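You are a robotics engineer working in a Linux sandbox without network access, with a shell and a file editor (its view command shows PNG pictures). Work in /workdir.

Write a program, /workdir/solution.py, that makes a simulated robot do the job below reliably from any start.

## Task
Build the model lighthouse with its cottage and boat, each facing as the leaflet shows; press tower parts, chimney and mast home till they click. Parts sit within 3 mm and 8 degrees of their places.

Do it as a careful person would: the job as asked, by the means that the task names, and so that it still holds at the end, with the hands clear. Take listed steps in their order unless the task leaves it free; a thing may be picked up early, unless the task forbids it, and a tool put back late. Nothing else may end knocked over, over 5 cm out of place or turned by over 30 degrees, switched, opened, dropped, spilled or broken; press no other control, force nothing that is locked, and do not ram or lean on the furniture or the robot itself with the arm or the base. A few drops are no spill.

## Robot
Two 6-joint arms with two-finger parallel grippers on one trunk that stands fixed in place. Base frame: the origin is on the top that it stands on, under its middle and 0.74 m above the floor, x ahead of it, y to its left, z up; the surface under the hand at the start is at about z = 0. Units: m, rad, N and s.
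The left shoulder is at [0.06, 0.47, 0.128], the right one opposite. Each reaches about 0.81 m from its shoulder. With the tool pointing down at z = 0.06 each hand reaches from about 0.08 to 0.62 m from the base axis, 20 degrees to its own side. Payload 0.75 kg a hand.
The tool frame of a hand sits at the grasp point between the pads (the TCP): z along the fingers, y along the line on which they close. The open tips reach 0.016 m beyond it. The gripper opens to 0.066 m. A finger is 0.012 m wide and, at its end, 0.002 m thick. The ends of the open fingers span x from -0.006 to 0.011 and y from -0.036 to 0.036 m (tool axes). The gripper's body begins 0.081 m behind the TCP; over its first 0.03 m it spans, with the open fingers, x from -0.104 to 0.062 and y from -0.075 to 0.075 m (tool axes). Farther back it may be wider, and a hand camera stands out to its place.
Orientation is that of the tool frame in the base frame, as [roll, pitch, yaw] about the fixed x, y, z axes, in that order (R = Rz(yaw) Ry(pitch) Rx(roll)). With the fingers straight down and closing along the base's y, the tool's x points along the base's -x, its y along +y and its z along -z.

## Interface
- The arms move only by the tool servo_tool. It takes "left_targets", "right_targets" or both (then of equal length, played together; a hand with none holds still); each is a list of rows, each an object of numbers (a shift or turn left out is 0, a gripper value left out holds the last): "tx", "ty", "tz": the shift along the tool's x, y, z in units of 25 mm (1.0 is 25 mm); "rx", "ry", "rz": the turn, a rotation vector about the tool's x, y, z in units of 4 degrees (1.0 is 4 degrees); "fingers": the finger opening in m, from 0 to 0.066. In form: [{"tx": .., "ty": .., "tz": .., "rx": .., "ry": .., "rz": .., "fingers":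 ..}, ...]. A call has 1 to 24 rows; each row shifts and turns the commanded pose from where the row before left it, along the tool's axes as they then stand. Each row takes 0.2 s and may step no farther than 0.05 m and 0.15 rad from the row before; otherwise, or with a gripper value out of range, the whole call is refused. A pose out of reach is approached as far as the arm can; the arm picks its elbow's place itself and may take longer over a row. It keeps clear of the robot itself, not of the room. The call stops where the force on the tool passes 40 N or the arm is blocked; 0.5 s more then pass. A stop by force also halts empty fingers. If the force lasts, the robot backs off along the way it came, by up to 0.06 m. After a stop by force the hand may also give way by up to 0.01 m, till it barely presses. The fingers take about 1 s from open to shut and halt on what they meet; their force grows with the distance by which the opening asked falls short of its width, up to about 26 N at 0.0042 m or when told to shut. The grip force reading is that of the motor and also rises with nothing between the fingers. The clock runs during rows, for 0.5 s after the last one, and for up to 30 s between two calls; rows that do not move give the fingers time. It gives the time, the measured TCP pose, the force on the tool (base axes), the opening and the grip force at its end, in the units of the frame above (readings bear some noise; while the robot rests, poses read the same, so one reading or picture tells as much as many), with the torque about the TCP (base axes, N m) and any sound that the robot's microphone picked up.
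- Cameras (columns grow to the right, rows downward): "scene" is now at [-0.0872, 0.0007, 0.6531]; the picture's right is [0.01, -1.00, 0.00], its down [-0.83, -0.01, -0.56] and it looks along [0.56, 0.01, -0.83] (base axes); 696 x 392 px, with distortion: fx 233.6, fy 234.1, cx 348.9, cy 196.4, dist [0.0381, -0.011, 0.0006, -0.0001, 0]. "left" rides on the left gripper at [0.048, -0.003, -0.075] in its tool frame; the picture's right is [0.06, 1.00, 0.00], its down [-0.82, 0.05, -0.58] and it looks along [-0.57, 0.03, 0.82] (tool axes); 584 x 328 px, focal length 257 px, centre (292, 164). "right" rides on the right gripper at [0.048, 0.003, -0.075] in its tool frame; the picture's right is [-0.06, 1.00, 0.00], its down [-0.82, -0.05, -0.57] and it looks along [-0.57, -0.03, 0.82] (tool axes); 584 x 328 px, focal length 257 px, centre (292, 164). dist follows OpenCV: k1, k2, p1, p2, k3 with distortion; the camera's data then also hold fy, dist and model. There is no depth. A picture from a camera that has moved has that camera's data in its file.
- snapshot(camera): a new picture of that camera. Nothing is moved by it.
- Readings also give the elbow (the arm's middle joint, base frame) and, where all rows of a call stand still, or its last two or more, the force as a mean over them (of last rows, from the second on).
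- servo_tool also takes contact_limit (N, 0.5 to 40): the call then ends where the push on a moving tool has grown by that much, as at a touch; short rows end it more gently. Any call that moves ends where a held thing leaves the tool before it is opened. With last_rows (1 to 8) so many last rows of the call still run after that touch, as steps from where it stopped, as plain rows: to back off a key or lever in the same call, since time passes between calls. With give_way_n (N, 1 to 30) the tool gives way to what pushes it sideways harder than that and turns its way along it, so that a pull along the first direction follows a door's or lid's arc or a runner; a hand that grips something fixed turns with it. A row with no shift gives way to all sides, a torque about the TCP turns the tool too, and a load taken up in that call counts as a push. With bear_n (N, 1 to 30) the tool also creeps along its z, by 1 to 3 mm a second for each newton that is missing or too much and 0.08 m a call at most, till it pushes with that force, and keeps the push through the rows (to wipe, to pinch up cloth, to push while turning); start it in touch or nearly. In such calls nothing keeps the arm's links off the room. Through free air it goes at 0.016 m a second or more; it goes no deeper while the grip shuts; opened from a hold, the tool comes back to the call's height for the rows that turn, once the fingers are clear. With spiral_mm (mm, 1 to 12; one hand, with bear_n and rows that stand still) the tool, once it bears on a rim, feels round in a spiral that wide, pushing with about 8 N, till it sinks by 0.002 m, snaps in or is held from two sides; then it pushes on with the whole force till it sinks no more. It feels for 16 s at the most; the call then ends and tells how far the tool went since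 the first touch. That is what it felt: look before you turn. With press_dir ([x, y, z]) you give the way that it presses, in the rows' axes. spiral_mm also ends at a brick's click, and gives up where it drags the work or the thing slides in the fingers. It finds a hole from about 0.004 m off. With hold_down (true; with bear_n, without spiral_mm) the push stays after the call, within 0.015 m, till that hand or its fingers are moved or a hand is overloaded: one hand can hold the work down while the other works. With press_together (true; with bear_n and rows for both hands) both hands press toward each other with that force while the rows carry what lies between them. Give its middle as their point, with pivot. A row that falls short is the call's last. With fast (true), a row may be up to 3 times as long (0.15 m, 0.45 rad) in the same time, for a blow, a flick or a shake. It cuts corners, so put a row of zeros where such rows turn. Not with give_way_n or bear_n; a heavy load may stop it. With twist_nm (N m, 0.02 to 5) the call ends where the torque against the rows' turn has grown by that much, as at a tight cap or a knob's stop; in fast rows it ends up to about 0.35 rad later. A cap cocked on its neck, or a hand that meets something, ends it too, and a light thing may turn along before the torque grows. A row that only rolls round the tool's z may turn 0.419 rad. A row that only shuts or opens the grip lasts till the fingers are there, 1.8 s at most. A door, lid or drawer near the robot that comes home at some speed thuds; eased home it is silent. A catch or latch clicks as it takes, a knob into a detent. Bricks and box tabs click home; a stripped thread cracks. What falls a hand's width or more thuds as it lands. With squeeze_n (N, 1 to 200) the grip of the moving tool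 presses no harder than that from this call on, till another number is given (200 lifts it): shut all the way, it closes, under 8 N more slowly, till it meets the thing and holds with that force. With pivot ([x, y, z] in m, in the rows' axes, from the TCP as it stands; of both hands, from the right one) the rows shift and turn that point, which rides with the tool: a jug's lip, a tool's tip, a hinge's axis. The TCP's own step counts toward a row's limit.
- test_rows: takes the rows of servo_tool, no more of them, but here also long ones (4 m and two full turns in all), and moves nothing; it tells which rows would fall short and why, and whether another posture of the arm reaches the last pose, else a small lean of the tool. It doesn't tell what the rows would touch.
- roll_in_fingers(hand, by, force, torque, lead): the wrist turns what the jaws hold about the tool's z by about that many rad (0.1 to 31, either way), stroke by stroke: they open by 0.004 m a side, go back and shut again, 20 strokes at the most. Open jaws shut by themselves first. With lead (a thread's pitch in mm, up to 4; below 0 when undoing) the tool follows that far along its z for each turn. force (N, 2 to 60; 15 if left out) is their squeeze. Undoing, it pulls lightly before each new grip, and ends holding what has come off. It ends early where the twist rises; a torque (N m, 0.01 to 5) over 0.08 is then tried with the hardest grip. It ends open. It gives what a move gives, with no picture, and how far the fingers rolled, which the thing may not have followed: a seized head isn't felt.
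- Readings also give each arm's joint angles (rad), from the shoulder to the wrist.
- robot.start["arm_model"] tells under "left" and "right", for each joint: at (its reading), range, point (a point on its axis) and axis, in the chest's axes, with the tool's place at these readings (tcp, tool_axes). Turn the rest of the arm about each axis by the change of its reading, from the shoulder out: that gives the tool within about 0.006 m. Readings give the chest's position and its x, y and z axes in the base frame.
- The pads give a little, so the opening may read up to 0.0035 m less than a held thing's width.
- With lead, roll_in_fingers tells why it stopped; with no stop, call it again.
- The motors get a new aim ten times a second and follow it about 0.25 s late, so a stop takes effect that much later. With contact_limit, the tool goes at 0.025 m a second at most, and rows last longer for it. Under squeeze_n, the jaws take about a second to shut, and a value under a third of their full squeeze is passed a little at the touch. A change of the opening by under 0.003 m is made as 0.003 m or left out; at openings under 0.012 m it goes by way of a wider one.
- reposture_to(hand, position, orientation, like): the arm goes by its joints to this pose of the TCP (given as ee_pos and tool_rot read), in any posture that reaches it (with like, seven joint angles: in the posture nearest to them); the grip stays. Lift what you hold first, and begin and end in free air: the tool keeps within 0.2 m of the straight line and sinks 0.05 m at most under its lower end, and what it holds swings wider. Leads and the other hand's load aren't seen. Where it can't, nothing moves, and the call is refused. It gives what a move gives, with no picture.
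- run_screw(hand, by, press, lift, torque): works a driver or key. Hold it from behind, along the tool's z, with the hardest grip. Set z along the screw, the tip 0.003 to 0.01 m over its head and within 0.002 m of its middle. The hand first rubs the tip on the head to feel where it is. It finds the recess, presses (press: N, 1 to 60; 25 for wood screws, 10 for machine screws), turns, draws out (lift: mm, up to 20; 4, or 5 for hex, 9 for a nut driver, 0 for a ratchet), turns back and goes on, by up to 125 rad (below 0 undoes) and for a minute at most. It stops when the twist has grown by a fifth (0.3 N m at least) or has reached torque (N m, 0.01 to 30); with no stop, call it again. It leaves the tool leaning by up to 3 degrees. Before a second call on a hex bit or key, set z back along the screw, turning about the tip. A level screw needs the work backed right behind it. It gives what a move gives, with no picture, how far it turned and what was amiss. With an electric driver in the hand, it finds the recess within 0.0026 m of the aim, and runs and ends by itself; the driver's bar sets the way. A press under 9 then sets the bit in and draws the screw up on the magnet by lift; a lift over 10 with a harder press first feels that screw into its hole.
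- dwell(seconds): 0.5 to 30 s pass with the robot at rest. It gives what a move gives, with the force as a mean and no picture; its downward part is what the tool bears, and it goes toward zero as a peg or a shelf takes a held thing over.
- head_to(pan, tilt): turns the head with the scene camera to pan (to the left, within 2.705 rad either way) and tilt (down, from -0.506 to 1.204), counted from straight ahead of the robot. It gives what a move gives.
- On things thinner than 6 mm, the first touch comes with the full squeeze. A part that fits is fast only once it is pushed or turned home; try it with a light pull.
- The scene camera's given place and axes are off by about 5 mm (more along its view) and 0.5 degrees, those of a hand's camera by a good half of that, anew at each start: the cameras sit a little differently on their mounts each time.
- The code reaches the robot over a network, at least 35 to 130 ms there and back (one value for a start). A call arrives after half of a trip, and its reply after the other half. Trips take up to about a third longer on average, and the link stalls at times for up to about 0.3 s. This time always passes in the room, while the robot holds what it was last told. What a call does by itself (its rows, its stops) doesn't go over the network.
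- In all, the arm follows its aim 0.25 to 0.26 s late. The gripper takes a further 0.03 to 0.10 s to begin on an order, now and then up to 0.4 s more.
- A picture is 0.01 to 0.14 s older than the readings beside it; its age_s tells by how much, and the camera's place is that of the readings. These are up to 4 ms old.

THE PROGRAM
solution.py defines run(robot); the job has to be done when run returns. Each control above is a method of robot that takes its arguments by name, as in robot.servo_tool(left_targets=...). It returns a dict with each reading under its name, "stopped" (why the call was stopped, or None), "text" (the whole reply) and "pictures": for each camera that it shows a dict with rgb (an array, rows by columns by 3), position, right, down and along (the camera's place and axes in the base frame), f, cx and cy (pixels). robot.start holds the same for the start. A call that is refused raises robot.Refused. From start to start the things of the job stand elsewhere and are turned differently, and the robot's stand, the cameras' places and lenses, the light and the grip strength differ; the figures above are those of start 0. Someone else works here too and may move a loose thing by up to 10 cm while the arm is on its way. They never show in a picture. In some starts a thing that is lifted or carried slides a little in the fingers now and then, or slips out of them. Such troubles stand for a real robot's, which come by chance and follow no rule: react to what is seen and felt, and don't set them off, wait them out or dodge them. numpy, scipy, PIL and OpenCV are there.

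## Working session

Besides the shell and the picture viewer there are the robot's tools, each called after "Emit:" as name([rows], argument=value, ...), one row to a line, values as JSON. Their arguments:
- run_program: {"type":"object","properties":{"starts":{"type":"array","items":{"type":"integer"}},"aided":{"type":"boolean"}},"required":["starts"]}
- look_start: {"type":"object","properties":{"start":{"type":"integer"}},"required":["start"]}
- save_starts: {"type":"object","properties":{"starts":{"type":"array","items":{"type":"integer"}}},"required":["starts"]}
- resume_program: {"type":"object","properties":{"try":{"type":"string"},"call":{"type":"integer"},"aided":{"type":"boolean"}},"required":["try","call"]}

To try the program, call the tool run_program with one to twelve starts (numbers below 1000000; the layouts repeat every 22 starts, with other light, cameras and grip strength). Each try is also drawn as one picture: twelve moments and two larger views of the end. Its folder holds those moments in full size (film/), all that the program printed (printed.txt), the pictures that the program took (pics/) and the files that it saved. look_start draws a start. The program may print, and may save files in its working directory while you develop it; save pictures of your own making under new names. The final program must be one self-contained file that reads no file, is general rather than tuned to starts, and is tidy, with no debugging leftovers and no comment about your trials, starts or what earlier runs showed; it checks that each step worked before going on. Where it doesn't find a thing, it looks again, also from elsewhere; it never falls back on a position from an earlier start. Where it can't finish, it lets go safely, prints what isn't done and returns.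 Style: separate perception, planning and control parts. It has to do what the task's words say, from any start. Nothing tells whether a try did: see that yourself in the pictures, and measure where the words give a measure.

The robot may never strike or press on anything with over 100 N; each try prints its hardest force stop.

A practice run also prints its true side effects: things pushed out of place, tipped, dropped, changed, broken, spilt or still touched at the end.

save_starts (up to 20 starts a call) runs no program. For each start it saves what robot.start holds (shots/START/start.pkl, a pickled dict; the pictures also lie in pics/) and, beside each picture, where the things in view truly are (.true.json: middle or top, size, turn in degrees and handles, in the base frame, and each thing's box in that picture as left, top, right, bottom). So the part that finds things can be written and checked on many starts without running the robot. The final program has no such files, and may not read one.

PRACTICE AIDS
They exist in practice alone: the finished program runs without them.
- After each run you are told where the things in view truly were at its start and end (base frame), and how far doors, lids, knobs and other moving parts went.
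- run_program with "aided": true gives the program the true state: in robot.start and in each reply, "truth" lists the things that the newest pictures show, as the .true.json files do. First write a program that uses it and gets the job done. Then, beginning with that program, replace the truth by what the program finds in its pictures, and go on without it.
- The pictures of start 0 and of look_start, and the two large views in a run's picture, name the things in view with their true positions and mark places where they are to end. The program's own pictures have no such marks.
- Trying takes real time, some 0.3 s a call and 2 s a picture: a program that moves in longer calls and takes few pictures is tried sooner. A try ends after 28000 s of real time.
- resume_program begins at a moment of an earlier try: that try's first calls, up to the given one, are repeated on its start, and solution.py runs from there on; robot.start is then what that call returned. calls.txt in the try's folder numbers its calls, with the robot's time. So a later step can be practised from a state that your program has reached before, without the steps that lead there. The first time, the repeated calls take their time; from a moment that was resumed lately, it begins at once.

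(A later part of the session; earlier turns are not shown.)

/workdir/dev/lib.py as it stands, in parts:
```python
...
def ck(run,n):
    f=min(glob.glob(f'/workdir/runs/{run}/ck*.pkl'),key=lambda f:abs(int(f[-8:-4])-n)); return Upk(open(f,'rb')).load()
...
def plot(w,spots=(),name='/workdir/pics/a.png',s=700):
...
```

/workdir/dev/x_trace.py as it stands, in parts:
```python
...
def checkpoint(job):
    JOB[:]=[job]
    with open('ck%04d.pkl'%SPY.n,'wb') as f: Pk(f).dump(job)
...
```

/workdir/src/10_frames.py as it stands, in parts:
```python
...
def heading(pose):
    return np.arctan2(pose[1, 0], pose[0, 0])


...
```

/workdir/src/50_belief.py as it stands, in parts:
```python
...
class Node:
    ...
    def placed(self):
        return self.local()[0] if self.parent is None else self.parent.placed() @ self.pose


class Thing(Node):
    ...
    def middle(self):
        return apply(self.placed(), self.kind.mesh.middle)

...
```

Emit:
run_program(starts=[4,15,20,39,31,35,40,1,2,3,5,6], aided=true)

```text
start 4: the program ran to its end; ended at 2670 s after 1860 calls; force stops 0; side effects: none; picture: runs/038_start4/film.png
truly, at the start (base frame, m): model island middle [0.446, -0.046, 0.02], turned -93.0 degrees; model beacon middle [0.642, -0.357, 0.02], turned 88.0 degrees; model cottage middle [0.459, 0.157, 0.022], turned 10.0 degrees; cottage roof middle [0.667, 0.23, 0.023], turned -68.0 degrees; model fishing boat middle [0.57, 0.306, 0.018], turned 130.0 degrees; wheelhouse middle [0.465, 0.257, 0.014], turned -128.0 degrees; tower foot middle [0.45, -0.278, 0.028], turned 73.0 degrees; wide red tower ring middle [0.539, -0.436, 0.026], turned 88.0 degrees; wide white tower ring middle [0.64, -0.28, 0.026], turned 88.0 degrees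; narrow red tower ring middle [0.537, -0.351, 0.026], turned 88.0 degrees; narrow white tower ring middle [0.639, -0.435, 0.026], turned 88.0 degrees; tower gallery middle [0.439, -0.433, 0.015], turned 88.0 degrees; lantern glass middle [0.442, -0.353, 0.023], turned 88.0 degrees; lantern dome middle [0.545, -0.271, 0.024], turned 88.0 degrees; model chimney middle [0.708, 0.067, 0.007], turned -155.0 degrees; model mast middle [0.64, 0.16, 0.036], turned 90.0 degrees
truly, at the end (base frame, m): model island middle [0.445, -0.046, 0.02], turned -93.0 degrees; model cottage middle [0.478, -0.074, 0.047], turned -92.0 degrees; cottage roof middle [0.478, -0.074, 0.077], turned -92.0 degrees; model fishing boat middle [0.399, -0.108, 0.03], turned -93.0 degrees; wheelhouse middle [0.4, -0.089, 0.044], turned -93.0 degrees; tower foot middle [0.466, 0.019, 0.054], turned -94.0 degrees; wide red tower ring middle [0.466, 0.019, 0.09], turned 96.0 degrees; wide white tower ring middle [0.466, 0.019, 0.125], turned 114.0 degrees; narrow red tower ring middle [0.466, 0.019, 0.159], turned 85.0 degrees; narrow white tower ring middle [0.466, 0.019, 0.193], turned 94.0 degrees; tower gallery middle [0.466, 0.019, 0.216], turned 15.0 degrees; lantern glass middle [0.466, 0.019, 0.238], turned 12.0 degrees; lantern dome middle [0.466, 0.019, 0.27], turned 24.0 degrees; model chimney middle [0.477, -0.091, 0.095], turned 22.0 degrees; model mast middle [0.398, -0.121, 0.066], turned 32.0 degrees; blue t-shirt middle [0.301, -0.605, 0.039], its own corners (two of the hem, then the upper outer ends) [[0.297, -0.528, 0.007], [0.328, -0.611, 0.002], [0.201, -0.625, 0.001], [0.373, -0.549, 0.003]], the middle of its top edge [0.226, -0.666, 0.007], 15% lying open
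Trying again: the foot doesn't go onto its peg
The model is built.
calls 1860 real 3897

start 15: the program ran to its end; ended at 1767 s after 1319 calls; force stops 0; side effects: none; picture: runs/038_start15/film.png
truly, at the start (base frame, m): model island middle [0.57, -0.06, 0.02], turned 90.0 degrees; model beacon middle [0.685, -0.344, 0.02], turned 87.0 degrees; model cottage middle [0.462, 0.169, 0.022], turned -70.0 degrees; cottage roof middle [0.471, 0.312, 0.023], turned -34.0 degrees; model fishing boat middle [0.574, 0.209, 0.018], turned -177.0 degrees; wheelhouse middle [0.492, 0.232, 0.014], turned -112.0 degrees; tower foot middle [0.495, -0.261, 0.028], turned 72.0 degrees; wide red tower ring middle [0.581, -0.421, 0.026], turned 87.0 degrees; wide white tower ring middle [0.685, -0.267, 0.026], turned 87.0 degrees; narrow red tower ring middle [0.581, -0.336, 0.026], turned 87.0 degrees; narrow white tower ring middle [0.681, -0.422, 0.026], turned 87.0 degrees; tower gallery middle [0.481, -0.416, 0.015], turned 87.0 degrees; lantern glass middle [0.486, -0.336, 0.023], turned 87.0 degrees; lantern dome middle [0.59, -0.257, 0.024], turned 87.0 degrees; model chimney middle [0.562, 0.079, 0.007], turned -42.0 degrees; model mast middle [0.69, 0.16, 0.036], turned 90.0 degrees
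truly, at the end (base frame, m): model island middle [0.57, -0.06, 0.02], turned 90.0 degrees; model cottage middle [0.536, -0.034, 0.047], turned 90.0 degrees; cottage roof middle [0.536, -0.034, 0.077], turned 90.0 degrees; model fishing boat middle [0.613, 0.004, 0.03], turned 90.0 degrees; wheelhouse middle [0.44, -0.115, 0.01], turned -119.0 degrees; tower foot middle [0.552, -0.126, 0.054], turned 91.0 degrees; wide red tower ring middle [0.552, -0.126, 0.09], turned 111.0 degrees; wide white tower ring middle [0.552, -0.126, 0.124], turned 99.0 degrees; narrow red tower ring middle [0.552, -0.126, 0.158], turned 115.0 degrees; narrow white tower ring middle [0.552, -0.126, 0.192], turned 111.0 degrees; tower gallery middle [0.552, -0.126, 0.215], turned 176.0 degrees; lantern glass middle [0.552, -0.126, 0.238], turned -165.0 degrees; lantern dome middle [0.552, -0.126, 0.27], turned 128.0 degrees; model chimney middle [0.536, -0.017, 0.095], turned 155.0 degrees; model mast middle [0.69, 0.16, 0.036], turned 90.0 degrees; blue t-shirt middle [0.351, -0.605, 0.039], its own corners (two of the hem, then the upper outer ends) [[0.347, -0.528, 0.007], [0.378, -0.611, 0.002], [0.251, -0.625, 0.001], [0.423, -0.549, 0.003]], the middle of its top edge [0.276, -0.666, 0.007], 15% lying open
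Trying again: no arm can bring the wheelhouse to its place
Trying again: no arm can bring the wheelhouse to its place
Trying again: no arm can bring the wheelhouse to its place
Trying again: no arm can bring the wheelhouse to its place
Trying again: no arm can bring the wheelhouse to its place
Trying again: no arm can bring the wheelhouse to its place
Trying again: no arm can bring the wheelhouse to its place
Trying again: no arm can bring the wheelhouse to its place
Trying again: no arm can bring the wheelhouse to its place
Trying again: no arm can bring the wheelhouse to its place
Trying again: no arm can bring the wheelhouse to its place
Trying again: no arm can bring the wheelhouse to its place
Trying again: no arm can bring the wheelhouse to its place
Trying again: no arm can bring the wheelhouse to its place
Trying again: no arm can bring the wheelhouse to its place
Trying again: no arm can bring the wheelhouse to its place
Trying again: no arm can bring the wheelhouse to its place
Trying again: no arm can bring the wheelhouse to its place
Trying again: no arm can bring the wheelhouse to its place
Giving up: the wheelhouse can't be got into its place.
Not done: wheelhouse, mast.
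calls 1319 real 2525

start 20: the program ran to its end; ended at 2655 s after 1816 calls; force stops 0; side effects: none; picture: runs/038_start20/film.png
truly, at the start (base frame, m): model island middle [0.526, -0.002, 0.02], turned 12.0 degrees; model beacon middle [0.666, -0.266, 0.02], turned 92.0 degrees; model cottage middle [0.42, 0.143, 0.018], turned -27.0 degrees; cottage roof middle [0.544, 0.372, 0.023], turned 144.0 degrees; model fishing boat middle [0.632, 0.427, 0.018], turned -138.0 degrees; wheelhouse middle [0.587, 0.302, 0.014], turned 167.0 degrees; tower foot middle [0.47, -0.199, 0.028], turned 77.0 degrees; wide red tower ring middle [0.569, -0.352, 0.026], turned 92.0 degrees; wide white tower ring middle [0.659, -0.189, 0.026], turned 92.0 degrees; narrow red tower ring middle [0.561, -0.267, 0.026], turned 92.0 degrees; narrow white tower ring middle [0.668, -0.344, 0.026], turned 92.0 degrees; tower gallery middle [0.469, -0.354, 0.015], turned 92.0 degrees; lantern glass middle [0.467, -0.274, 0.023], turned 92.0 degrees; lantern dome middle [0.564, -0.187, 0.024], turned 92.0 degrees; model chimney middle [0.571, 0.161, 0.007], turned 46.0 degrees; model mast middle [0.64, 0.26, 0.036], turned 90.0 degrees
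truly, at the end (base frame, m): model island middle [0.526, -0.002, 0.02], turned 12.0 degrees; model cottage middle [0.544, 0.037, 0.047], turned 12.0 degrees; cottage roof middle [0.543, 0.037, 0.077], turned 12.0 degrees; model fishing boat middle [0.597, -0.03, 0.03], turned 11.0 degrees; wheelhouse middle [0.578, -0.034, 0.044], turned 100.0 degrees; tower foot middle [0.458, 0.001, 0.054], turned 14.0 degrees; wide red tower ring middle [0.458, 0.001, 0.09], turned 112.0 degrees; wide white tower ring middle [0.458, 0.001, 0.124], turned 114.0 degrees; narrow red tower ring middle [0.458, 0.001, 0.158], turned 77.0 degrees; narrow white tower ring middle [0.458, 0.001, 0.192], turned 100.0 degrees; tower gallery middle [0.458, 0.001, 0.215], turned 35.0 degrees; lantern glass middle [0.458, 0.001, 0.238], turned 35.0 degrees; lantern dome middle [0.458, 0.001, 0.27], turned 74.0 degrees; model chimney middle [0.56, 0.041, 0.095], turned 132.0 degrees; model mast middle [0.61, -0.028, 0.066], turned 12.0 degrees; blue t-shirt middle [0.301, -0.505, 0.039], its own corners (two of the hem, then the upper outer ends) [[0.297, -0.428, 0.007], [0.328, -0.511, 0.002], [0.201, -0.525, 0.001], [0.373, -0.449, 0.003]], the middle of its top edge [0.226, -0.566, 0.007], 15% lying open
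Trying again: the gallery isn't where it was
Trying again: stopped in row 10 (right hand): the held thing left the tool; the commanded pose is now the measured one
Trying again: something is in the way of the left hand
Trying again: the boat isn't where it was
Trying again: something is in the way of the left hand
Trying again: something is in the way of the left hand
Trying again: something is in the way of the left hand
The model is built.
calls 1816 real 3795

start 39: the program ran to its end; ended at 2634 s after 1891 calls; force stops 0; side effects: none; picture: runs/038_start39/film.png
truly, at the start (base frame, m): model island middle [0.44, -0.046, 0.02], turned -93.0 degrees; model beacon middle [0.636, -0.383, 0.02], turned 91.0 degrees; model cottage middle [0.586, 0.141, 0.022], turned 66.0 degrees; cottage roof middle [0.428, 0.242, 0.023], turned -14.0 degrees; model fishing boat middle [0.521, 0.246, 0.018], turned -80.0 degrees; wheelhouse middle [0.554, 0.313, 0.014], turned 141.0 degrees; tower foot middle [0.44, -0.313, 0.028], turned 76.0 degrees; wide red tower ring middle [0.537, -0.467, 0.026], turned 91.0 degrees; wide white tower ring middle [0.63, -0.306, 0.026], turned 91.0 degrees; narrow red tower ring middle [0.531, -0.382, 0.026], turned 91.0 degrees; narrow white tower ring middle [0.637, -0.461, 0.026], turned 91.0 degrees; tower gallery middle [0.437, -0.468, 0.015], turned 91.0 degrees; lantern glass middle [0.436, -0.388, 0.023], turned 91.0 degrees; lantern dome middle [0.535, -0.302, 0.024], turned 91.0 degrees; model chimney middle [0.669, 0.037, 0.007], turned -3.0 degrees; model mast middle [0.64, 0.16, 0.036], turned 90.0 degrees
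truly, at the end (base frame, m): model island middle [0.433, -0.053, 0.02], turned -94.0 degrees; model cottage middle [0.465, -0.082, 0.047], turned -94.0 degrees; cottage roof middle [0.465, -0.082, 0.077], turned -94.0 degrees; model fishing boat middle [0.386, -0.113, 0.03], turned -94.0 degrees; wheelhouse middle [0.387, -0.095, 0.044], turned 85.0 degrees; tower foot middle [0.456, 0.011, 0.054], turned -94.0 degrees; wide red tower ring middle [0.456, 0.011, 0.09], turned 178.0 degrees; wide white tower ring middle [0.456, 0.011, 0.124], turned 137.0 degrees; narrow red tower ring middle [0.456, 0.011, 0.158], turned 167.0 degrees; narrow white tower ring middle [0.456, 0.011, 0.192], turned 175.0 degrees; tower gallery middle [0.456, 0.011, 0.216], turned -162.0 degrees; lantern glass middle [0.456, 0.011, 0.238], turned 27.0 degrees; lantern dome middle [0.456, 0.011, 0.27], turned 1.0 degrees; model chimney middle [0.464, -0.099, 0.095], turned 178.0 degrees; model mast middle [0.385, -0.126, 0.066], turned 35.0 degrees; blue t-shirt middle [0.301, -0.605, 0.039], its own corners (two of the hem, then the upper outer ends) [[0.297, -0.528, 0.007], [0.328, -0.611, 0.002], [0.201, -0.625, 0.001], [0.373, -0.549, 0.003]], the middle of its top edge [0.226, -0.666, 0.007], 15% lying open
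Trying again: the foot doesn't go onto its peg
Trying again: the dome isn't where it was
Trying again: something is in the way of the left hand
The model is built.
calls 1891 real 3809

start 31: the program ran to its end; ended at 2196 s after 1554 calls; force stops 1, the hardest at 40 N; side effects: none; picture: runs/038_start31/film.png
truly, at the start (base frame, m): model island middle [0.516, -0.018, 0.02], turned 14.0 degrees; model beacon middle [0.631, -0.293, 0.02], turned 95.0 degrees; model cottage middle [0.449, 0.21, 0.022], turned 99.0 degrees; cottage roof middle [0.432, 0.348, 0.023], turned -93.0 degrees; model fishing boat middle [0.531, 0.311, 0.018], turned 0.0 degrees; wheelhouse middle [0.632, 0.236, 0.014], turned 97.0 degrees; tower foot middle [0.431, -0.237, 0.028], turned 80.0 degrees; wide red tower ring middle [0.539, -0.384, 0.026], turned 95.0 degrees; wide white tower ring middle [0.62, -0.217, 0.026], turned 95.0 degrees; narrow red tower ring middle [0.527, -0.3, 0.026], turned 95.0 degrees; narrow white tower ring middle [0.638, -0.371, 0.026], turned 95.0 degrees; tower gallery middle [0.439, -0.392, 0.015], turned 95.0 degrees; lantern glass middle [0.432, -0.312, 0.023], turned 95.0 degrees; lantern dome middle [0.525, -0.219, 0.024], turned 95.0 degrees; model chimney middle [0.601, 0.11, 0.007], turned -58.0 degrees; model mast middle [0.644, 0.206, 0.036], turned 89.0 degrees
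truly, at the end (base frame, m): model island middle [0.515, -0.018, 0.02], turned 14.0 degrees; model cottage middle [0.532, 0.021, 0.047], turned 15.0 degrees; cottage roof middle [0.531, 0.021, 0.077], turned 15.0 degrees; model fishing boat middle [0.588, -0.045, 0.03], turned 14.0 degrees; wheelhouse middle [0.57, -0.049, 0.044], turned -72.0 degrees; tower foot middle [0.447, -0.017, 0.054], turned 15.0 degrees; wide red tower ring middle [0.447, -0.017, 0.09], turned 139.0 degrees; wide white tower ring middle [0.447, -0.017, 0.124], turned 119.0 degrees; narrow red tower ring middle [0.447, -0.017, 0.158], turned 147.0 degrees; narrow white tower ring middle [0.447, -0.017, 0.192], turned 147.0 degrees; tower gallery middle [0.447, -0.017, 0.215], turned -173.0 degrees; lantern glass middle [0.447, -0.017, 0.238], turned -149.0 degrees; lantern dome middle [0.447, -0.017, 0.27], turned 157.0 degrees; model chimney middle [0.548, 0.025, 0.095], turned 94.0 degrees; model mast middle [0.601, -0.041, 0.066], turned -26.0 degrees; blue t-shirt middle [0.301, -0.555, 0.039], its own corners (two of the hem, then the upper outer ends) [[0.297, -0.478, 0.007], [0.328, -0.561, 0.002], [0.201, -0.575, 0.001], [0.373, -0.499, 0.003]], the middle of its top edge [0.226, -0.616, 0.007], 15% lying open
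The model is built.
calls 1554 real 3191

start 35: the program ran to its end; ended at 2201 s after 1607 calls; force stops 0; side effects: none; picture: runs/038_start35/film.png
truly, at the start (base frame, m): model island middle [0.503, 0.001, 0.02], turned -18.0 degrees; model beacon middle [0.631, -0.28, 0.02], turned 90.0 degrees; model cottage middle [0.577, 0.206, 0.022], turned 106.0 degrees; cottage roof middle [0.442, 0.284, 0.023], turned 57.0 degrees; model fishing boat middle [0.58, 0.369, 0.018], turned -112.0 degrees; wheelhouse middle [0.611, 0.294, 0.014], turned -166.0 degrees; tower foot middle [0.436, -0.208, 0.028], turned 75.0 degrees; wide red tower ring middle [0.532, -0.363, 0.026], turned 90.0 degrees; wide white tower ring middle [0.626, -0.203, 0.026], turned 90.0 degrees; narrow red tower ring middle [0.526, -0.278, 0.026], turned 90.0 degrees; narrow white tower ring middle [0.632, -0.358, 0.026], turned 90.0 degrees; tower gallery middle [0.432, -0.363, 0.015], turned 90.0 degrees; lantern glass middle [0.432, -0.283, 0.023], turned 90.0 degrees; lantern dome middle [0.531, -0.198, 0.024], turned 90.0 degrees; model chimney middle [0.667, 0.156, 0.011], turned 6.0 degrees; model mast middle [0.64, 0.21, 0.036], turned 90.0 degrees
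truly, at the end (base frame, m): model island middle [0.503, 0.001, 0.02], turned -18.0 degrees; cottage roof middle [0.538, 0.025, 0.077], turned -16.0 degrees; model fishing boat middle [0.55, -0.06, 0.03], turned -20.0 degrees; wheelhouse middle [0.532, -0.053, 0.044], turned 70.0 degrees; tower foot middle [0.445, 0.038, 0.054], turned -17.0 degrees; wide red tower ring middle [0.446, 0.038, 0.09], turned 81.0 degrees; wide white tower ring middle [0.446, 0.038, 0.124], turned 82.0 degrees; narrow red tower ring middle [0.446, 0.038, 0.158], turned 70.0 degrees; narrow white tower ring middle [0.446, 0.038, 0.192], turned 94.0 degrees; tower gallery middle [0.446, 0.038, 0.215], turned 20.0 degrees; lantern glass middle [0.446, 0.038, 0.238], turned 11.0 degrees; lantern dome middle [0.446, 0.038, 0.27], turned 21.0 degrees; model mast middle [0.562, -0.064, 0.066], turned 20.0 degrees; blue t-shirt middle [0.301, -0.555, 0.039], its own corners (two of the hem, then the upper outer ends) [[0.297, -0.478, 0.007], [0.328, -0.561, 0.002], [0.201, -0.575, 0.001], [0.373, -0.499, 0.003]], the middle of its top edge [0.226, -0.616, 0.007], 15% lying open; first lighthouse tray middle [0.531, -0.283, 0.007], turned 90.0 degrees; second lighthouse tray middle [0.539, 0.279, 0.007], turned 90.0 degrees
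Trying again: the gallery isn't where it was
Trying again: something is in the way of the left hand
The model is built.
calls 1607 real 3195

start 40: the program ran to its end; ended at 1919 s after 1457 calls; force stops 0; side effects: none; picture: runs/038_start40/film.png
truly, at the start (base frame, m): model island middle [0.507, 0.039, 0.02], turned 159.0 degrees; model beacon middle [0.605, -0.237, 0.02], turned 88.0 degrees; model cottage middle [0.453, 0.261, 0.022], turned 100.0 degrees; cottage roof middle [0.556, 0.428, 0.023], turned 12.0 degrees; model fishing boat middle [0.568, 0.349, 0.018], turned 5.0 degrees; wheelhouse middle [0.514, 0.291, 0.014], turned -65.0 degrees; tower foot middle [0.413, -0.159, 0.028], turned 73.0 degrees; wide red tower ring middle [0.503, -0.317, 0.026], turned 88.0 degrees; wide white tower ring middle [0.603, -0.16, 0.026], turned 88.0 degrees; narrow red tower ring middle [0.5, -0.232, 0.026], turned 88.0 degrees; narrow white tower ring middle [0.603, -0.315, 0.026], turned 88.0 degrees; tower gallery middle [0.403, -0.314, 0.015], turned 88.0 degrees; lantern glass middle [0.405, -0.234, 0.023], turned 88.0 degrees; lantern dome middle [0.508, -0.152, 0.024], turned 88.0 degrees; model chimney middle [0.486, 0.185, 0.006], turned -102.0 degrees; model mast middle [0.648, 0.261, 0.036], turned 90.0 degrees
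truly, at the end (base frame, m): model island middle [0.506, 0.038, 0.02], turned 158.0 degrees; model cottage middle [0.469, 0.016, 0.047], turned 158.0 degrees; cottage roof middle [0.469, 0.017, 0.077], turned 158.0 degrees; model fishing boat middle [0.462, 0.102, 0.03], turned 158.0 degrees; wheelhouse middle [0.48, 0.095, 0.044], turned -112.0 degrees; tower foot middle [0.561, -0.003, 0.054], turned 158.0 degrees; wide red tower ring middle [0.561, -0.003, 0.09], turned 36.0 degrees; wide white tower ring middle [0.561, -0.003, 0.124], turned 76.0 degrees; narrow red tower ring middle [0.561, -0.003, 0.158], turned 15.0 degrees; narrow white tower ring middle [0.561, -0.003, 0.192], turned 45.0 degrees; tower gallery middle [0.561, -0.003, 0.215], turned 6.0 degrees; lantern glass middle [0.561, -0.003, 0.238], turned -4.0 degrees; lantern dome middle [0.561, -0.003, 0.27], turned 17.0 degrees; model chimney middle [0.453, 0.023, 0.095], turned 130.0 degrees; model mast middle [0.45, 0.107, 0.066], turned 77.0 degrees; blue t-shirt middle [0.301, -0.505, 0.039], its own corners (two of the hem, then the upper outer ends) [[0.297, -0.428, 0.007], [0.328, -0.511, 0.002], [0.201, -0.525, 0.001], [0.373, -0.449, 0.003]], the middle of its top edge [0.226, -0.566, 0.007], 15% lying open
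Trying again: the gallery doesn't show where the fingers should have it
The model is built.
calls 1457 real 2780

start 1: the program ran to its end; ended at 1595 s after 1261 calls; force stops 0; side effects: none; picture: runs/038_start1/film.png
truly, at the start (base frame, m): model island middle [0.506, 0.002, 0.02], turned 94.0 degrees; model beacon middle [0.651, -0.278, 0.02], turned 97.0 degrees; model cottage middle [0.587, 0.195, 0.022], turned -168.0 degrees; cottage roof middle [0.493, 0.344, 0.023], turned 55.0 degrees; model fishing boat middle [0.576, 0.365, 0.018], turned 53.0 degrees; wheelhouse middle [0.635, 0.374, 0.014], turned 168.0 degrees; tower foot middle [0.448, -0.23, 0.028], turned 82.0 degrees; wide red tower ring middle [0.561, -0.372, 0.026], turned 97.0 degrees; wide white tower ring middle [0.636, -0.202, 0.026], turned 97.0 degrees; narrow red tower ring middle [0.546, -0.288, 0.026], turned 97.0 degrees; narrow white tower ring middle [0.66, -0.355, 0.026], turned 97.0 degrees; tower gallery middle [0.462, -0.384, 0.015], turned 97.0 degrees; lantern glass middle [0.452, -0.305, 0.023], turned 97.0 degrees; lantern dome middle [0.541, -0.208, 0.024], turned 97.0 degrees; model chimney middle [0.393, 0.086, 0.007], turned 103.0 degrees; model mast middle [0.64, 0.21, 0.036], turned 90.0 degrees
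truly, at the end (base frame, m): model island middle [0.506, 0.002, 0.02], turned 94.0 degrees; model cottage middle [0.47, 0.026, 0.047], turned 94.0 degrees; cottage roof middle [0.469, 0.026, 0.077], turned 94.0 degrees; model fishing boat middle [0.544, 0.069, 0.03], turned 94.0 degrees; wheelhouse middle [0.545, 0.05, 0.044], turned 94.0 degrees; tower foot middle [0.492, -0.065, 0.054], turned 95.0 degrees; wide red tower ring middle [0.492, -0.065, 0.09], turned 131.0 degrees; wide white tower ring middle [0.492, -0.065, 0.124], turned 121.0 degrees; narrow red tower ring middle [0.492, -0.065, 0.158], turned 121.0 degrees; narrow white tower ring middle [0.492, -0.065, 0.192], turned 123.0 degrees; tower gallery middle [0.492, -0.065, 0.215], turned 60.0 degrees; lantern glass middle [0.492, -0.065, 0.238], turned 30.0 degrees; lantern dome middle [0.492, -0.065, 0.27], turned 80.0 degrees; model chimney middle [0.468, 0.043, 0.095], turned 91.0 degrees; model mast middle [0.543, 0.082, 0.066], turned 65.0 degrees; blue t-shirt middle [0.301, -0.555, 0.039], its own corners (two of the hem, then the upper outer ends) [[0.297, -0.478, 0.007], [0.328, -0.561, 0.002], [0.201, -0.575, 0.001], [0.373, -0.499, 0.003]], the middle of its top edge [0.226, -0.616, 0.007], 15% lying open
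Trying again: something is in the way of the left hand
The model is built.
calls 1261 real 2279

start 2: the program ran to its end; ended at 1535 s after 1175 calls; force stops 0; side effects: none; picture: runs/038_start2/film.png
truly, at the start (base frame, m): model island middle [0.509, -0.05, 0.02], turned 85.0 degrees; model beacon middle [0.625, -0.354, 0.02], turned 88.0 degrees; model cottage middle [0.507, 0.146, 0.022], turned 139.0 degrees; cottage roof middle [0.424, 0.234, 0.023], turned -95.0 degrees; model fishing boat middle [0.593, 0.303, 0.018], turned -155.0 degrees; wheelhouse middle [0.471, 0.326, 0.014], turned -14.0 degrees; tower foot middle [0.434, -0.274, 0.028], turned 73.0 degrees; wide red tower ring middle [0.522, -0.433, 0.026], turned 88.0 degrees; wide white tower ring middle [0.624, -0.277, 0.026], turned 88.0 degrees; narrow red tower ring middle [0.521, -0.348, 0.026], turned 88.0 degrees; narrow white tower ring middle [0.622, -0.432, 0.026], turned 88.0 degrees; tower gallery middle [0.422, -0.429, 0.015], turned 88.0 degrees; lantern glass middle [0.425, -0.349, 0.023], turned 88.0 degrees; lantern dome middle [0.529, -0.268, 0.024], turned 88.0 degrees; model chimney middle [0.588, 0.12, 0.011], turned -142.0 degrees; model mast middle [0.64, 0.16, 0.036], turned 90.0 degrees
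truly, at the end (base frame, m): model island middle [0.509, -0.05, 0.02], turned 85.0 degrees; model cottage middle [0.477, -0.02, 0.047], turned 85.0 degrees; cottage roof middle [0.476, -0.02, 0.077], turned 85.0 degrees; model fishing boat middle [0.557, 0.011, 0.03], turned 85.0 degrees; wheelhouse middle [0.555, -0.008, 0.044], turned -95.0 degrees; tower foot middle [0.485, -0.114, 0.054], turned 85.0 degrees; wide red tower ring middle [0.485, -0.114, 0.09], turned 121.0 degrees; wide white tower ring middle [0.485, -0.114, 0.124], turned 113.0 degrees; narrow red tower ring middle [0.485, -0.114, 0.158], turned 111.0 degrees; narrow white tower ring middle [0.485, -0.114, 0.192], turned 121.0 degrees; tower gallery middle [0.485, -0.114, 0.216], turned -179.0 degrees; lantern glass middle [0.485, -0.114, 0.238], turned 66.0 degrees; lantern dome middle [0.485, -0.114, 0.27], turned 62.0 degrees; model chimney middle [0.478, -0.003, 0.095], turned 178.0 degrees; model mast middle [0.558, 0.024, 0.066], turned 65.0 degrees; blue t-shirt middle [0.301, -0.605, 0.039], its own corners (two of the hem, then the upper outer ends) [[0.297, -0.528, 0.007], [0.328, -0.611, 0.002], [0.201, -0.625, 0.001], [0.373, -0.549, 0.003]], the middle of its top edge [0.226, -0.666, 0.007], 15% lying open
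Trying again: the narrow red ring isn't where it was
The model is built.
calls 1175 real 2163

start 3: the program ran to its end; ended at 1555 s after 1228 calls; force stops 0; side effects: none; picture: runs/038_start3/film.png
truly, at the start (base frame, m): model island middle [0.517, -0.013, 0.02], turned 86.0 degrees; model beacon middle [0.638, -0.317, 0.02], turned 88.0 degrees; model cottage middle [0.394, 0.067, 0.018], turned -92.0 degrees; cottage roof middle [0.468, 0.298, 0.023], turned 129.0 degrees; model fishing boat middle [0.548, 0.359, 0.018], turned -2.0 degrees; wheelhouse middle [0.656, 0.313, 0.014], turned -127.0 degrees; tower foot middle [0.446, -0.238, 0.028], turned 73.0 degrees; wide red tower ring middle [0.535, -0.396, 0.026], turned 88.0 degrees; wide white tower ring middle [0.636, -0.239, 0.026], turned 88.0 degrees; narrow red tower ring middle [0.533, -0.311, 0.026], turned 88.0 degrees; narrow white tower ring middle [0.636, -0.395, 0.026], turned 88.0 degrees; tower gallery middle [0.435, -0.393, 0.015], turned 88.0 degrees; lantern glass middle [0.438, -0.313, 0.023], turned 88.0 degrees; lantern dome middle [0.541, -0.231, 0.024], turned 88.0 degrees; model chimney middle [0.431, 0.216, 0.011], turned 116.0 degrees; model mast middle [0.639, 0.215, 0.036], turned 89.0 degrees
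truly, at the end (base frame, m): model island middle [0.516, -0.013, 0.02], turned 86.0 degrees; model cottage middle [0.484, 0.015, 0.047], turned 86.0 degrees; cottage roof middle [0.483, 0.015, 0.077], turned 86.0 degrees; model fishing boat middle [0.563, 0.048, 0.03], turned 86.0 degrees; wheelhouse middle [0.562, 0.03, 0.044], turned 176.0 degrees; tower foot middle [0.494, -0.078, 0.054], turned 86.0 degrees; wide red tower ring middle [0.494, -0.078, 0.09], turned 124.0 degrees; wide white tower ring middle [0.494, -0.078, 0.124], turned 114.0 degrees; narrow red tower ring middle [0.494, -0.078, 0.158], turned 93.0 degrees; narrow white tower ring middle [0.494, -0.078, 0.192], turned 115.0 degrees; tower gallery middle [0.494, -0.078, 0.216], turned 73.0 degrees; lantern glass middle [0.494, -0.078, 0.238], turned 63.0 degrees; lantern dome middle [0.494, -0.078, 0.27], turned 73.0 degrees; model chimney middle [0.484, 0.032, 0.095], turned 140.0 degrees; model mast middle [0.564, 0.061, 0.066], turned 76.0 degrees; blue t-shirt middle [0.301, -0.555, 0.039], its own corners (two of the hem, then the upper outer ends) [[0.297, -0.478, 0.007], [0.328, -0.561, 0.002], [0.201, -0.575, 0.001], [0.373, -0.499, 0.003]], the middle of its top edge [0.226, -0.616, 0.007], 15% lying open
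The model is built.
calls 1228 real 2242

start 5: the program ran to its end; ended at 1604 s after 1261 calls; force stops 0; side effects: none; picture: runs/038_start5/film.png
truly, at the start (base frame, m): model island middle [0.52, -0.01, 0.02], turned 90.0 degrees; model beacon middle [0.63, -0.29, 0.02], turned 93.0 degrees; model cottage middle [0.394, 0.029, 0.018], turned 145.0 degrees; cottage roof middle [0.49, 0.336, 0.023], turned -166.0 degrees; model fishing boat middle [0.618, 0.373, 0.018], turned -97.0 degrees; wheelhouse middle [0.607, 0.276, 0.014], turned -60.0 degrees; tower foot middle [0.431, -0.228, 0.028], turned 78.0 degrees; wide red tower ring middle [0.534, -0.378, 0.026], turned 93.0 degrees; wide white tower ring middle [0.621, -0.213, 0.026], turned 93.0 degrees; narrow red tower ring middle [0.525, -0.293, 0.026], turned 93.0 degrees; narrow white tower ring middle [0.634, -0.368, 0.026], turned 93.0 degrees; tower gallery middle [0.434, -0.383, 0.015], turned 93.0 degrees; lantern glass middle [0.43, -0.303, 0.023], turned 93.0 degrees; lantern dome middle [0.526, -0.213, 0.024], turned 93.0 degrees; model chimney middle [0.621, 0.063, 0.007], turned -138.0 degrees; model mast middle [0.64, 0.21, 0.036], turned 90.0 degrees
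truly, at the end (base frame, m): model island middle [0.52, -0.01, 0.02], turned 90.0 degrees; model cottage middle [0.486, 0.016, 0.047], turned 90.0 degrees; cottage roof middle [0.485, 0.017, 0.077], turned 90.0 degrees; model fishing boat middle [0.563, 0.054, 0.03], turned 90.0 degrees; wheelhouse middle [0.562, 0.035, 0.044], turned -180.0 degrees; tower foot middle [0.502, -0.076, 0.054], turned 90.0 degrees; wide red tower ring middle [0.502, -0.076, 0.09], turned 103.0 degrees; wide white tower ring middle [0.502, -0.076, 0.124], turned 113.0 degrees; narrow red tower ring middle [0.502, -0.076, 0.158], turned 143.0 degrees; narrow white tower ring middle [0.502, -0.076, 0.192], turned 142.0 degrees; tower gallery middle [0.502, -0.076, 0.215], turned 172.0 degrees; lantern glass middle [0.502, -0.076, 0.238], turned 48.0 degrees; lantern dome middle [0.502, -0.076, 0.27], turned 142.0 degrees; model chimney middle [0.485, 0.034, 0.095], turned -178.0 degrees; model mast middle [0.563, 0.067, 0.066], turned 71.0 degrees; blue t-shirt middle [0.301, -0.555, 0.039], its own corners (two of the hem, then the upper outer ends) [[0.297, -0.478, 0.007], [0.328, -0.561, 0.002], [0.201, -0.575, 0.001], [0.373, -0.499, 0.003]], the middle of its top edge [0.226, -0.616, 0.007], 15% lying open
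The model is built.
calls 1261 real 2466

start 6: the program ran to its end; ended at 984 s after 437 calls; force stops 0; side effects: none; picture: runs/038_start6/film.png
truly, at the start (base frame, m): model island middle [0.52, 0.04, 0.02], turned 90.0 degrees; model beacon middle [0.64, -0.251, 0.02], turned 85.0 degrees; model cottage middle [0.395, 0.312, 0.022], turned -83.0 degrees; cottage roof middle [0.49, 0.423, 0.023], turned -161.0 degrees; model fishing boat middle [0.562, 0.413, 0.018], turned -105.0 degrees; wheelhouse middle [0.566, 0.301, 0.014], turned -60.0 degrees; tower foot middle [0.452, -0.163, 0.028], turned 70.0 degrees; wide red tower ring middle [0.533, -0.325, 0.026], turned 85.0 degrees; wide white tower ring middle [0.641, -0.174, 0.026], turned 85.0 degrees; narrow red tower ring middle [0.535, -0.24, 0.026], turned 85.0 degrees; narrow white tower ring middle [0.633, -0.329, 0.026], turned 85.0 degrees; tower gallery middle [0.434, -0.317, 0.015], turned 85.0 degrees; lantern glass middle [0.44, -0.237, 0.023], turned 85.0 degrees; lantern dome middle [0.547, -0.161, 0.024], turned 85.0 degrees; model chimney middle [0.415, 0.095, 0.007], turned 141.0 degrees; model mast middle [0.625, 0.254, 0.036], turned 88.0 degrees
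truly, at the end (base frame, m): model island middle [0.52, 0.04, 0.02], turned 90.0 degrees; model beacon middle [0.64, -0.251, 0.02], turned 85.0 degrees; model cottage middle [0.395, 0.312, 0.022], turned -83.0 degrees; cottage roof middle [0.49, 0.423, 0.023], turned -161.0 degrees; model fishing boat middle [0.562, 0.413, 0.018], turned -105.0 degrees; wheelhouse middle [0.566, 0.301, 0.014], turned -60.0 degrees; tower foot middle [0.502, -0.026, 0.054], turned 90.0 degrees; wide red tower ring middle [0.502, -0.026, 0.09], turned 55.0 degrees; wide white tower ring middle [0.641, -0.174, 0.026], turned 85.0 degrees; narrow red tower ring middle [0.535, -0.24, 0.026], turned 85.0 degrees; narrow white tower ring middle [0.633, -0.329, 0.026], turned 85.0 degrees; tower gallery middle [0.433, -0.317, 0.015], turned 85.0 degrees; lantern glass middle [0.44, -0.237, 0.023], turned 85.0 degrees; lantern dome middle [0.547, -0.161, 0.024], turned 85.0 degrees; model chimney middle [0.415, 0.095, 0.007], turned 141.0 degrees; model mast middle [0.625, 0.254, 0.036], turned 88.0 degrees
Trying again: no arm can bring the wide white ring to its place
Trying again: no arm can bring the wide white ring to its place
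Trying again: no arm can bring the wide white ring to its place
Trying again: no arm can bring the wide white ring to its place
Trying again: no arm can bring the wide white ring to its place
Trying again: no arm can bring the wide white ring to its place
Trying again: no arm can bring the wide white ring to its place
Trying again: no arm can bring the wide white ring to its place
Trying again: no arm can bring the wide white ring to its place
Trying again: no arm can bring the wide white ring to its place
Trying again: no arm can bring the wide white ring to its place
Trying again: no arm can bring the wide white ring to its place
Trying again: no arm can bring the wide white ring to its place
Trying again: no arm can bring the wide white ring to its place
Trying again: no arm can bring the wide white ring to its place
Trying again: no arm can bring the wide white ring to its place
Trying again: no arm can bring the wide white ring to its place
Trying again: no arm can bring the wide white ring to its place
Trying again: no arm can bring the wide white ring to its place
Trying again: no arm can bring the wide white ring to its place
Giving up: the wide white ring can't be got into its place.
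Not done: wide white ring, narrow red ring, narrow white ring, gallery, beacon, glass, dome, cottage, roof, chimney, boat, wheelhouse, mast.
calls 437 real 1550
```

```bash
cd /workdir; python3 dev/sm.py 038_start6 | head -30; grep -n "identified\|survey" runs/038_start6/log.txt; ls runs/038_start6/ck* | head; cat dev/lib.py; cat dev/t64.py
```

```text
# 038_start6
  2 survey_table   st@16:.39 st@19:.14 st@26:.35 st@34:.07! st@37:.01!
  37 examine nwr   wrr@40:.00! 0.23 nrr@43:.00! 0.40 False
  46 search ['nwr', 'gallery', 'mast']  
  52 examine mast   0.86 True err[-0.1 1.8 0.4] tilt 0/0
  63 examine gallery   0.04 0.03 st@73:.02 False
  73 examine nwr   0.13 0.33 False
  90 examine gallery   0.04 0.02 False
  102 examine nwr   0.14 0.31 False
  118 examine nwr   0.22 0.29 False glass@132:.33
  132 examine gallery   nwr@135:.29 0.56 nwr@138:.36 0.60 True err[-0.8 -2.2 -3.3] tilt 0/0
  138 examine nwr   0.22 0.27 False
  162 examine nwr   0.15 0.45 True err[96.9 689.2 9.1] tilt 0/148
  175 examine foot   0.55 0.68 m-0 m-0 m-0 m-0 m-0 True err[-0.7 -0.2 -1.6] yaw -25 tilt 0/1
  196 foot R-24 > DOWN -25  
  250 examine foot   0.66 m-0 0.68 m1 m391 m679 m1226 True err[-0.1 -1.8 -1.8] yaw 0 tilt 0/0
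  268 foot R25 > 25 x1 p9  snap
  322 wrr R35 > 35 x1 p6  glass@327:.26 glass@330:.30 glass@334:.30 glass@339:.27 snap
  377 examine wwr   0.68 True err[2.1 -1.2 -2.5] tilt 0/0 [T381 no arm can bring the wwr to its place]
  381 examine wwr   0.69 True err[2.1 -1.2 -2.6] tilt 0/0 [T384 no arm can bring the wwr to its place]
  384 examine wwr   0.71 True err[2.0 -1.2 -2.6] tilt 0/0 [T387 no arm can bring the wwr to its place]
  387 examine wwr   0.67 True err[1.8 -1.1 -2.6] tilt 0/0 [T390 no arm can bring the wwr to its place]
  390 examine wwr   0.69 True err[1.7 -0.9 -2.5] tilt 0/0 [T393 no arm can bring the wwr to its place]
  393 examine wwr   0.71 True err[1.9 -1.2 -2.6] tilt 0/0 [T396 no arm can bring the wwr to its place]
  396 examine wwr   0.69 True err[1.7 -1.2 -2.7] tilt 0/0 [T399 no arm can bring the wwr to its place]
  399 examine wwr   0.72 True err[1.9 -1.1 -2.7] tilt 0/0 [T402 no arm can bring the wwr to its place]
  402 examine wwr   0.70 True err[1.7 -1.1 -2.6] tilt 0/0 [T405 no arm can bring the wwr to its place]
  405 examine wwr   0.69 True err[1.6 -1.0 -2.7] tilt 0/0 [T408 no arm can bring the wwr to its place]
  408 examine wwr   0.68 True err[1.6 -0.9 -2.7] tilt 0/0 [T411 no arm can bring the wwr to its place]
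  411 examine wwr   0.70 True err[1.9 -1.1 -2.7] tilt 0/0 [T414 no arm can bring the wwr to its place]
1:== 2 survey_table
21:  identified cottage 0.74 chimney 0.74 nrr 0.68 wwr 0.67 wheelhouse 0.66 boat 0.65 dome 0.63 glass 0.60 foot 0.56 roof 0.66 wrr 0.62 beacon 0.61 nwr 0.49
36:  identified mast 0.81
44:  identified 
47:  identified gallery 0.41 nwr 0.33
71:  identified gallery 0.26 nwr 0.21
96:  identified nwr 0.33
109:  identified gallery 0.65 nwr 0.33
130:  identified 
134:  identified 
137:  identified nwr 0.29
runs/038_start6/ck0175.pkl
runs/038_start6/ck0250.pkl
runs/038_start6/ck0322.pkl
runs/038_start6/ck0377.pkl
runs/038_start6/ck0381.pkl
runs/038_start6/ck0384.pkl
runs/038_start6/ck0387.pkl
runs/038_start6/ck0390.pkl
runs/038_start6/ck0393.pkl
runs/038_start6/ck0396.pkl
"""loads src/*.py for offline work"""
import sys,glob,pickle,json,time,os
for _f in sorted(glob.glob('/workdir/src/*.py')): exec(compile(open(_f).read(),_f,'exec'))
exec(compile(open('/workdir/dev/aid.py').read(),'/workdir/dev/aid.py','exec'))
class Upk(pickle.Unpickler):
    def persistent_load(s,p):
        a,b=p.split(':'); return KINDS[b] if a=='kind' else None if a=='robot' else globals()[b]
def ck(run,n):
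    f=min(glob.glob(f'/workdir/runs/{run}/ck*.pkl'),key=lambda f:abs(int(f[-8:-4])-n)); return Upk(open(f,'rb')).load()
def lean_of(T): return np.degrees(np.arctan2(-T[...,2,0],-T[...,2,2]))
def describe(st):
    out=''
    for ph in range(2):
        for side in SIDES:
            c=st.costs[side]; ok=np.isfinite(c)
            if ok.any(): i=c.argmin(); out+=' %s %s n%d best %.0f lean %d az %d%s;'%('chk' if ph else 'ik',side[0],ok.sum(),c[i],lean_of(st.tools[i]),np.degrees(heading(st.tools[i]))+180,'' if st.holds[st.hold[i]].exact else ' pinch')
        if not ph: st.check()
    return out
def plot(w,spots=(),name='/workdir/pics/a.png',s=700):
    g=w.ground; X,Y=np.mgrid[0.9:0.0:-1/s,0.75:-0.75:-1/s]; P=np.c_[X.ravel(),Y.ravel(),0*X.ravel()]
    im=np.where(g.firm(P,0)[:,None],np.where((g.room[g.cells(P)]==0)[:,None],(200,120,120),(200,220,240)),(90,90,90)).reshape(*X.shape,3).astype('u1')
    px=lambda p:np.c_[(0.75-p[:,1])*s,(0.9-p[:,0])*s].astype('i4')
    for t in w.present(): cv2.polylines(im,[cv2.convexHull(px(apply(t.placed(),t.kind.mesh.hull)))],True,(0,0,0),1)
    for sh in SHOULDER.values():
        for r in(.65,.72): cv2.circle(im,tuple(px(sh[None])[0].tolist()),int(r*s),(0,160,0),1)
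    for i,p in enumerate(spots): c=tuple(px(p[None])[0].tolist()); cv2.circle(im,c,3,(0,0,255),-1); cv2.putText(im,str(i),c,0,.4,(0,0,255),1)
    return im
"""nearest balls at a call. t64 run ck call side [without]"""
exec(open('/workdir/dev/lib.py').read())
run,c,n,side=sys.argv[1],int(sys.argv[2]),int(sys.argv[3]),sys.argv[4]
w=ck(run,c).world; L=[l for l in __import__('ll').load_log(run)[1] if l[2] is not None]; r=L[n-1][2]
q=joints_in(r,side); H=hand_balls(r[side+'_opening']); B=arm_balls(w.tools[side],q,H); loc=np.vstack([UPPER_BALLS,FORE_BALLS,H])
for t in w.present():
    g=Room(w,[o for o in w.present() if o is not t]); g.ground=type('G',(),{'distance':staticmethod(lambda p:np.ones(len(p)))}); g=g.gaps(B)
    if g.min()<.02: print(t.name,[(int(i),(loc[i]/MM).round().tolist(),round(float(g[i]/MM),1)) for i in np.argsort(g)[:3]])
```

```bash
cd /workdir; python3 dev/sm.py 038_start15 -q | sed -n '18,50p'; ls runs/038_start15/ck* | tail -24 | head -8
```

```text
  1305 examine wheelhouse   0.69 True err[-0.9 0.2 -0.9] yaw 0 tilt 0/0 [T1311 no arm can bring the wheelhouse to its place]
  1311 examine wheelhouse   0.68 True err[-0.8 -0.1 -0.9] yaw 0 tilt 0/0 [T1314 no arm can bring the wheelhouse to its place]
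  1314 examine wheelhouse   0.66 True err[-0.9 0.1 -1.0] yaw 1 tilt 0/0 [T1317 no arm can bring the wheelhouse to its place]
runs/038_start15/ck1019.pkl
runs/038_start15/ck1077.pkl
runs/038_start15/ck1142.pkl
runs/038_start15/ck1199.pkl
runs/038_start15/ck1206.pkl
runs/038_start15/ck1209.pkl
runs/038_start15/ck1212.pkl
runs/038_start15/ck1215.pkl
```

```bash
cd /workdir; sed -n 1,34p runs/038_start6/log.txt | cut -c1-150; cat dev/t61.py; cat > dev/t66.py <<'EOF'
"""plan of the table at a checkpoint. t66 run ck"""
exec(open('/workdir/dev/lib.py').read())
w=ck(sys.argv[1],int(sys.argv[2])).world
for t in w.things.values(): print(t.name,t.middle().round(3),round(np.degrees(heading(t.placed()))),'LOST'*t.lost,end='; ')
cv2.imwrite('/workdir/pics/a.png',plot(w))
EOF
python3 dev/t66.py 038_start6 377
```

```text
== 2 survey_table
    6 travel e[-3.4 0.6 3.3] lag -2 -18 -2 -1 -10 0 F 6 -0 5 op 66.0 
    8 travel e[-1.9 -1.3 4.3] lag 0 -21 2 1 -8 -4 F 10 0 7 op 66.0 
    12 travel e[-1.2 -1.3 0.3] lag 2 -2 -20 0 2 0 F -10 9 -2 op 66.0 
  look 13 l islan 0.84 
    15 travel e[-0.3 1.0 -0.3] lag 1 -10 -9 -4 0 4 F -10 18 -6 op 66.0 
  look 16 l islan 0.79 ft 0.86 st 0.39 
    18 travel e[-1.2 0.9 -1.5] lag 0 -30 -4 0 4 1 F 10 -9 1 op 66.0 
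  look 19 l ft 0.92 st 0.14 
    22 travel e[0.3 0.4 -0.8] lag -1 -31 -1 6 -4 -2 F 6 0 -2 op 66.0 
  look 23 l ft 0.92 islan 0.84 st 0.54 
    25 travel e[0.6 0.2 -0.1] lag 1 -5 -18 -2 1 7 F -10 0 -1 op 66.0 
  look 26 l st 0.35 
    28 travel e[-1.9 1.6 -4.0] lag 3 -31 -9 -3 3 1 F 10 -1 -1 op 66.0 
  look 29 l st 0.44 
    31 travel e[-3.5 -1.2 3.1] lag -4 -21 1 5 -2 -5 F 10 -2 5 op 66.0 
    33 travel e[0.1 -0.4 -1.6] lag 0 -16 0 0 -5 0 F -0 0 0 op 66.0 
  look 34 r islan 0.85 ft 0.91 st 0.07! 
    36 travel e[-0.7 0.5 -4.2] lag -2 -31 -14 0 6 -1 F 12 9 -1 op 66.0 
  look 37 r islan 0.83 ft 0.86 st 0.01! 
  identified cottage 0.74 chimney 0.74 nrr 0.68 wwr 0.67 wheelhouse 0.66 boat 0.65 dome 0.63 glass 0.60 foot 0.56 roof 0.66 wrr 0.62 beacon 0.61 nwr 0
== 37 examine narrow white ring [ 0.434 -0.286  0.022]
    39 travel e[1.0 0.7 1.6] lag -3 -28 1 5 -5 -2 F 12 2 0 op 66.0 
  look 40 r islan 0.74 wrr 0.00! foot 0.59  err[-191.9 43.3 -3.1] tilt 0/0
  recognised 0.23 False
    42 travel e[-2.0 -1.9 2.1] lag 4 -23 0 -2 -4 4 F 6 1 -2 op 66.0 
  look 43 r islan 0.80 nrr 0.00! wrr 0.93 foot 0.63 
  recognised 0.40 False
    45 travel e[-1.7 0.6 0.9] lag -3 -3 -16 4 5 -5 F -13 -3 -5 op 66.0 
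  look 46 r islan 0.75 wrr 0.89 nrr 0.88 foot 0.60 
  examined False 
== 46 search ['narrow white ring', 'gallery', 'mast']
    49 travel e[-2.2 -2.1 3.6] lag -3 -21 0 3 -7 4 F 8 0 5 op 66.0 
    51 travel e[-1.9 -0.4 -0.6] lag 3 -6 -15 2 2 -1 F -16 5 -4 op 66.0 
exec(open('/workdir/dev/lib.py').read())
_g=guess_places; LAST=[]
def guess_places(*a,**k): r=_g(*a,**k); LAST[:]=r; return r
ims=[]
for a in sys.argv[2:]:
    if '_' in a:
        st,log=__import__('ll').load_log(a); R=[r for n,k,r in log if r and n=='snapshot' and k['camera']=='scene']; pic=R[1]['pictures']['scene']; tr=[t for r in [st]+R for t in r.get('truth') or []]
    else:
        st=pickle.load(open(f'/workdir/shots/{a}/start.pkl','rb')); pic=st['pictures']['scene']; tr=json.load(open(glob.glob(f'/workdir/shots/{a}/**/*scene.true.json',recursive=True)[0])); tr=tr if isinstance(tr,list) else tr['things']
    T={TRUE[t['name']]:t for t in tr if t['name'] in TRUE}; w=World(st); S=Scout(None,w,None); v=View(pic); out=a
    def rep(names): return ' '.join('%.2f/%.0f'%(g.score,min([norm((g.pose[:3,3]-T[n]['centre'])[:2])/MM for n in names if n in T]+[999])) for g in LAST[:1])+str([(g.pose[:2,3].round(2).tolist(),round(np.degrees(heading(g.pose))),round(g.score,2)) for g in [Guess(t.kind,t.pose,0) for t in w.present() if "tray" in t.name]])*('tray' in names[0])
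    S.spot(v,KINDS['leaflet'],['leaflet'],lambda p:p[:,0]<.45); out+=' L '+rep(['leaflet'])
    if S.spot(v,KINDS['island'],['island'],in_workspace):
        out+=' | I '+rep(['island']); w.ground.survey(v,w.present(),w.things['island'].middle())
        S.spot(v,KINDS['tray'],['first tray','second tray'],lambda p:p[:,0]<w.ground.far_edge()-.08); out+=' | T '+rep(['left tray','right tray']); w.ground.survey(v,w.present(),w.things['island'].middle())
    else: out+=' | I '+rep(['island'])
    print(out,flush=True); ims.append(np.hstack([label(draw(v,w.bodies(),s=.6,rot=False),a),plot(w,s=261)[:235]]))
sheet(ims,2,sys.argv[1])
leaflet [ 0.187 -0.032  0.132] 94 ; island [0.517 0.039 0.02 ] 90 ; first tray [0.524 0.328 0.006] -92 ; second tray [0.9   0.453 0.006] -90 ; cottage [0.391 0.312 0.021] 97 ; chimney [0.412 0.094 0.006] -122 ; narrow red ring [ 0.532 -0.242  0.023] 0 ; wide white ring [ 0.638 -0.176  0.023] 0 ; wheelhouse [0.563 0.301 0.014] -150 ; boat [0.56  0.413 0.017] -107 ; dome [ 0.544 -0.162  0.022] 0 ; glass [ 0.633 -0.333  0.02 ] 0 ; foot [ 0.498 -0.027  0.054] 90 ; roof [0.487 0.423 0.022] -161 ; wide red ring [ 0.499 -0.027  0.09 ] 50 ; beacon [ 0.636 -0.255  0.017] 0 ; narrow white ring [0.728 0.359 0.034] 0 ; mast [0.622 0.254 0.036] 0 ; gallery [ 0.429 -0.319  0.012] 0 ; holder [ 0.636 -0.254  0.007] 0 ; peg [0.622 0.254 0.008] 0 ; 
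```

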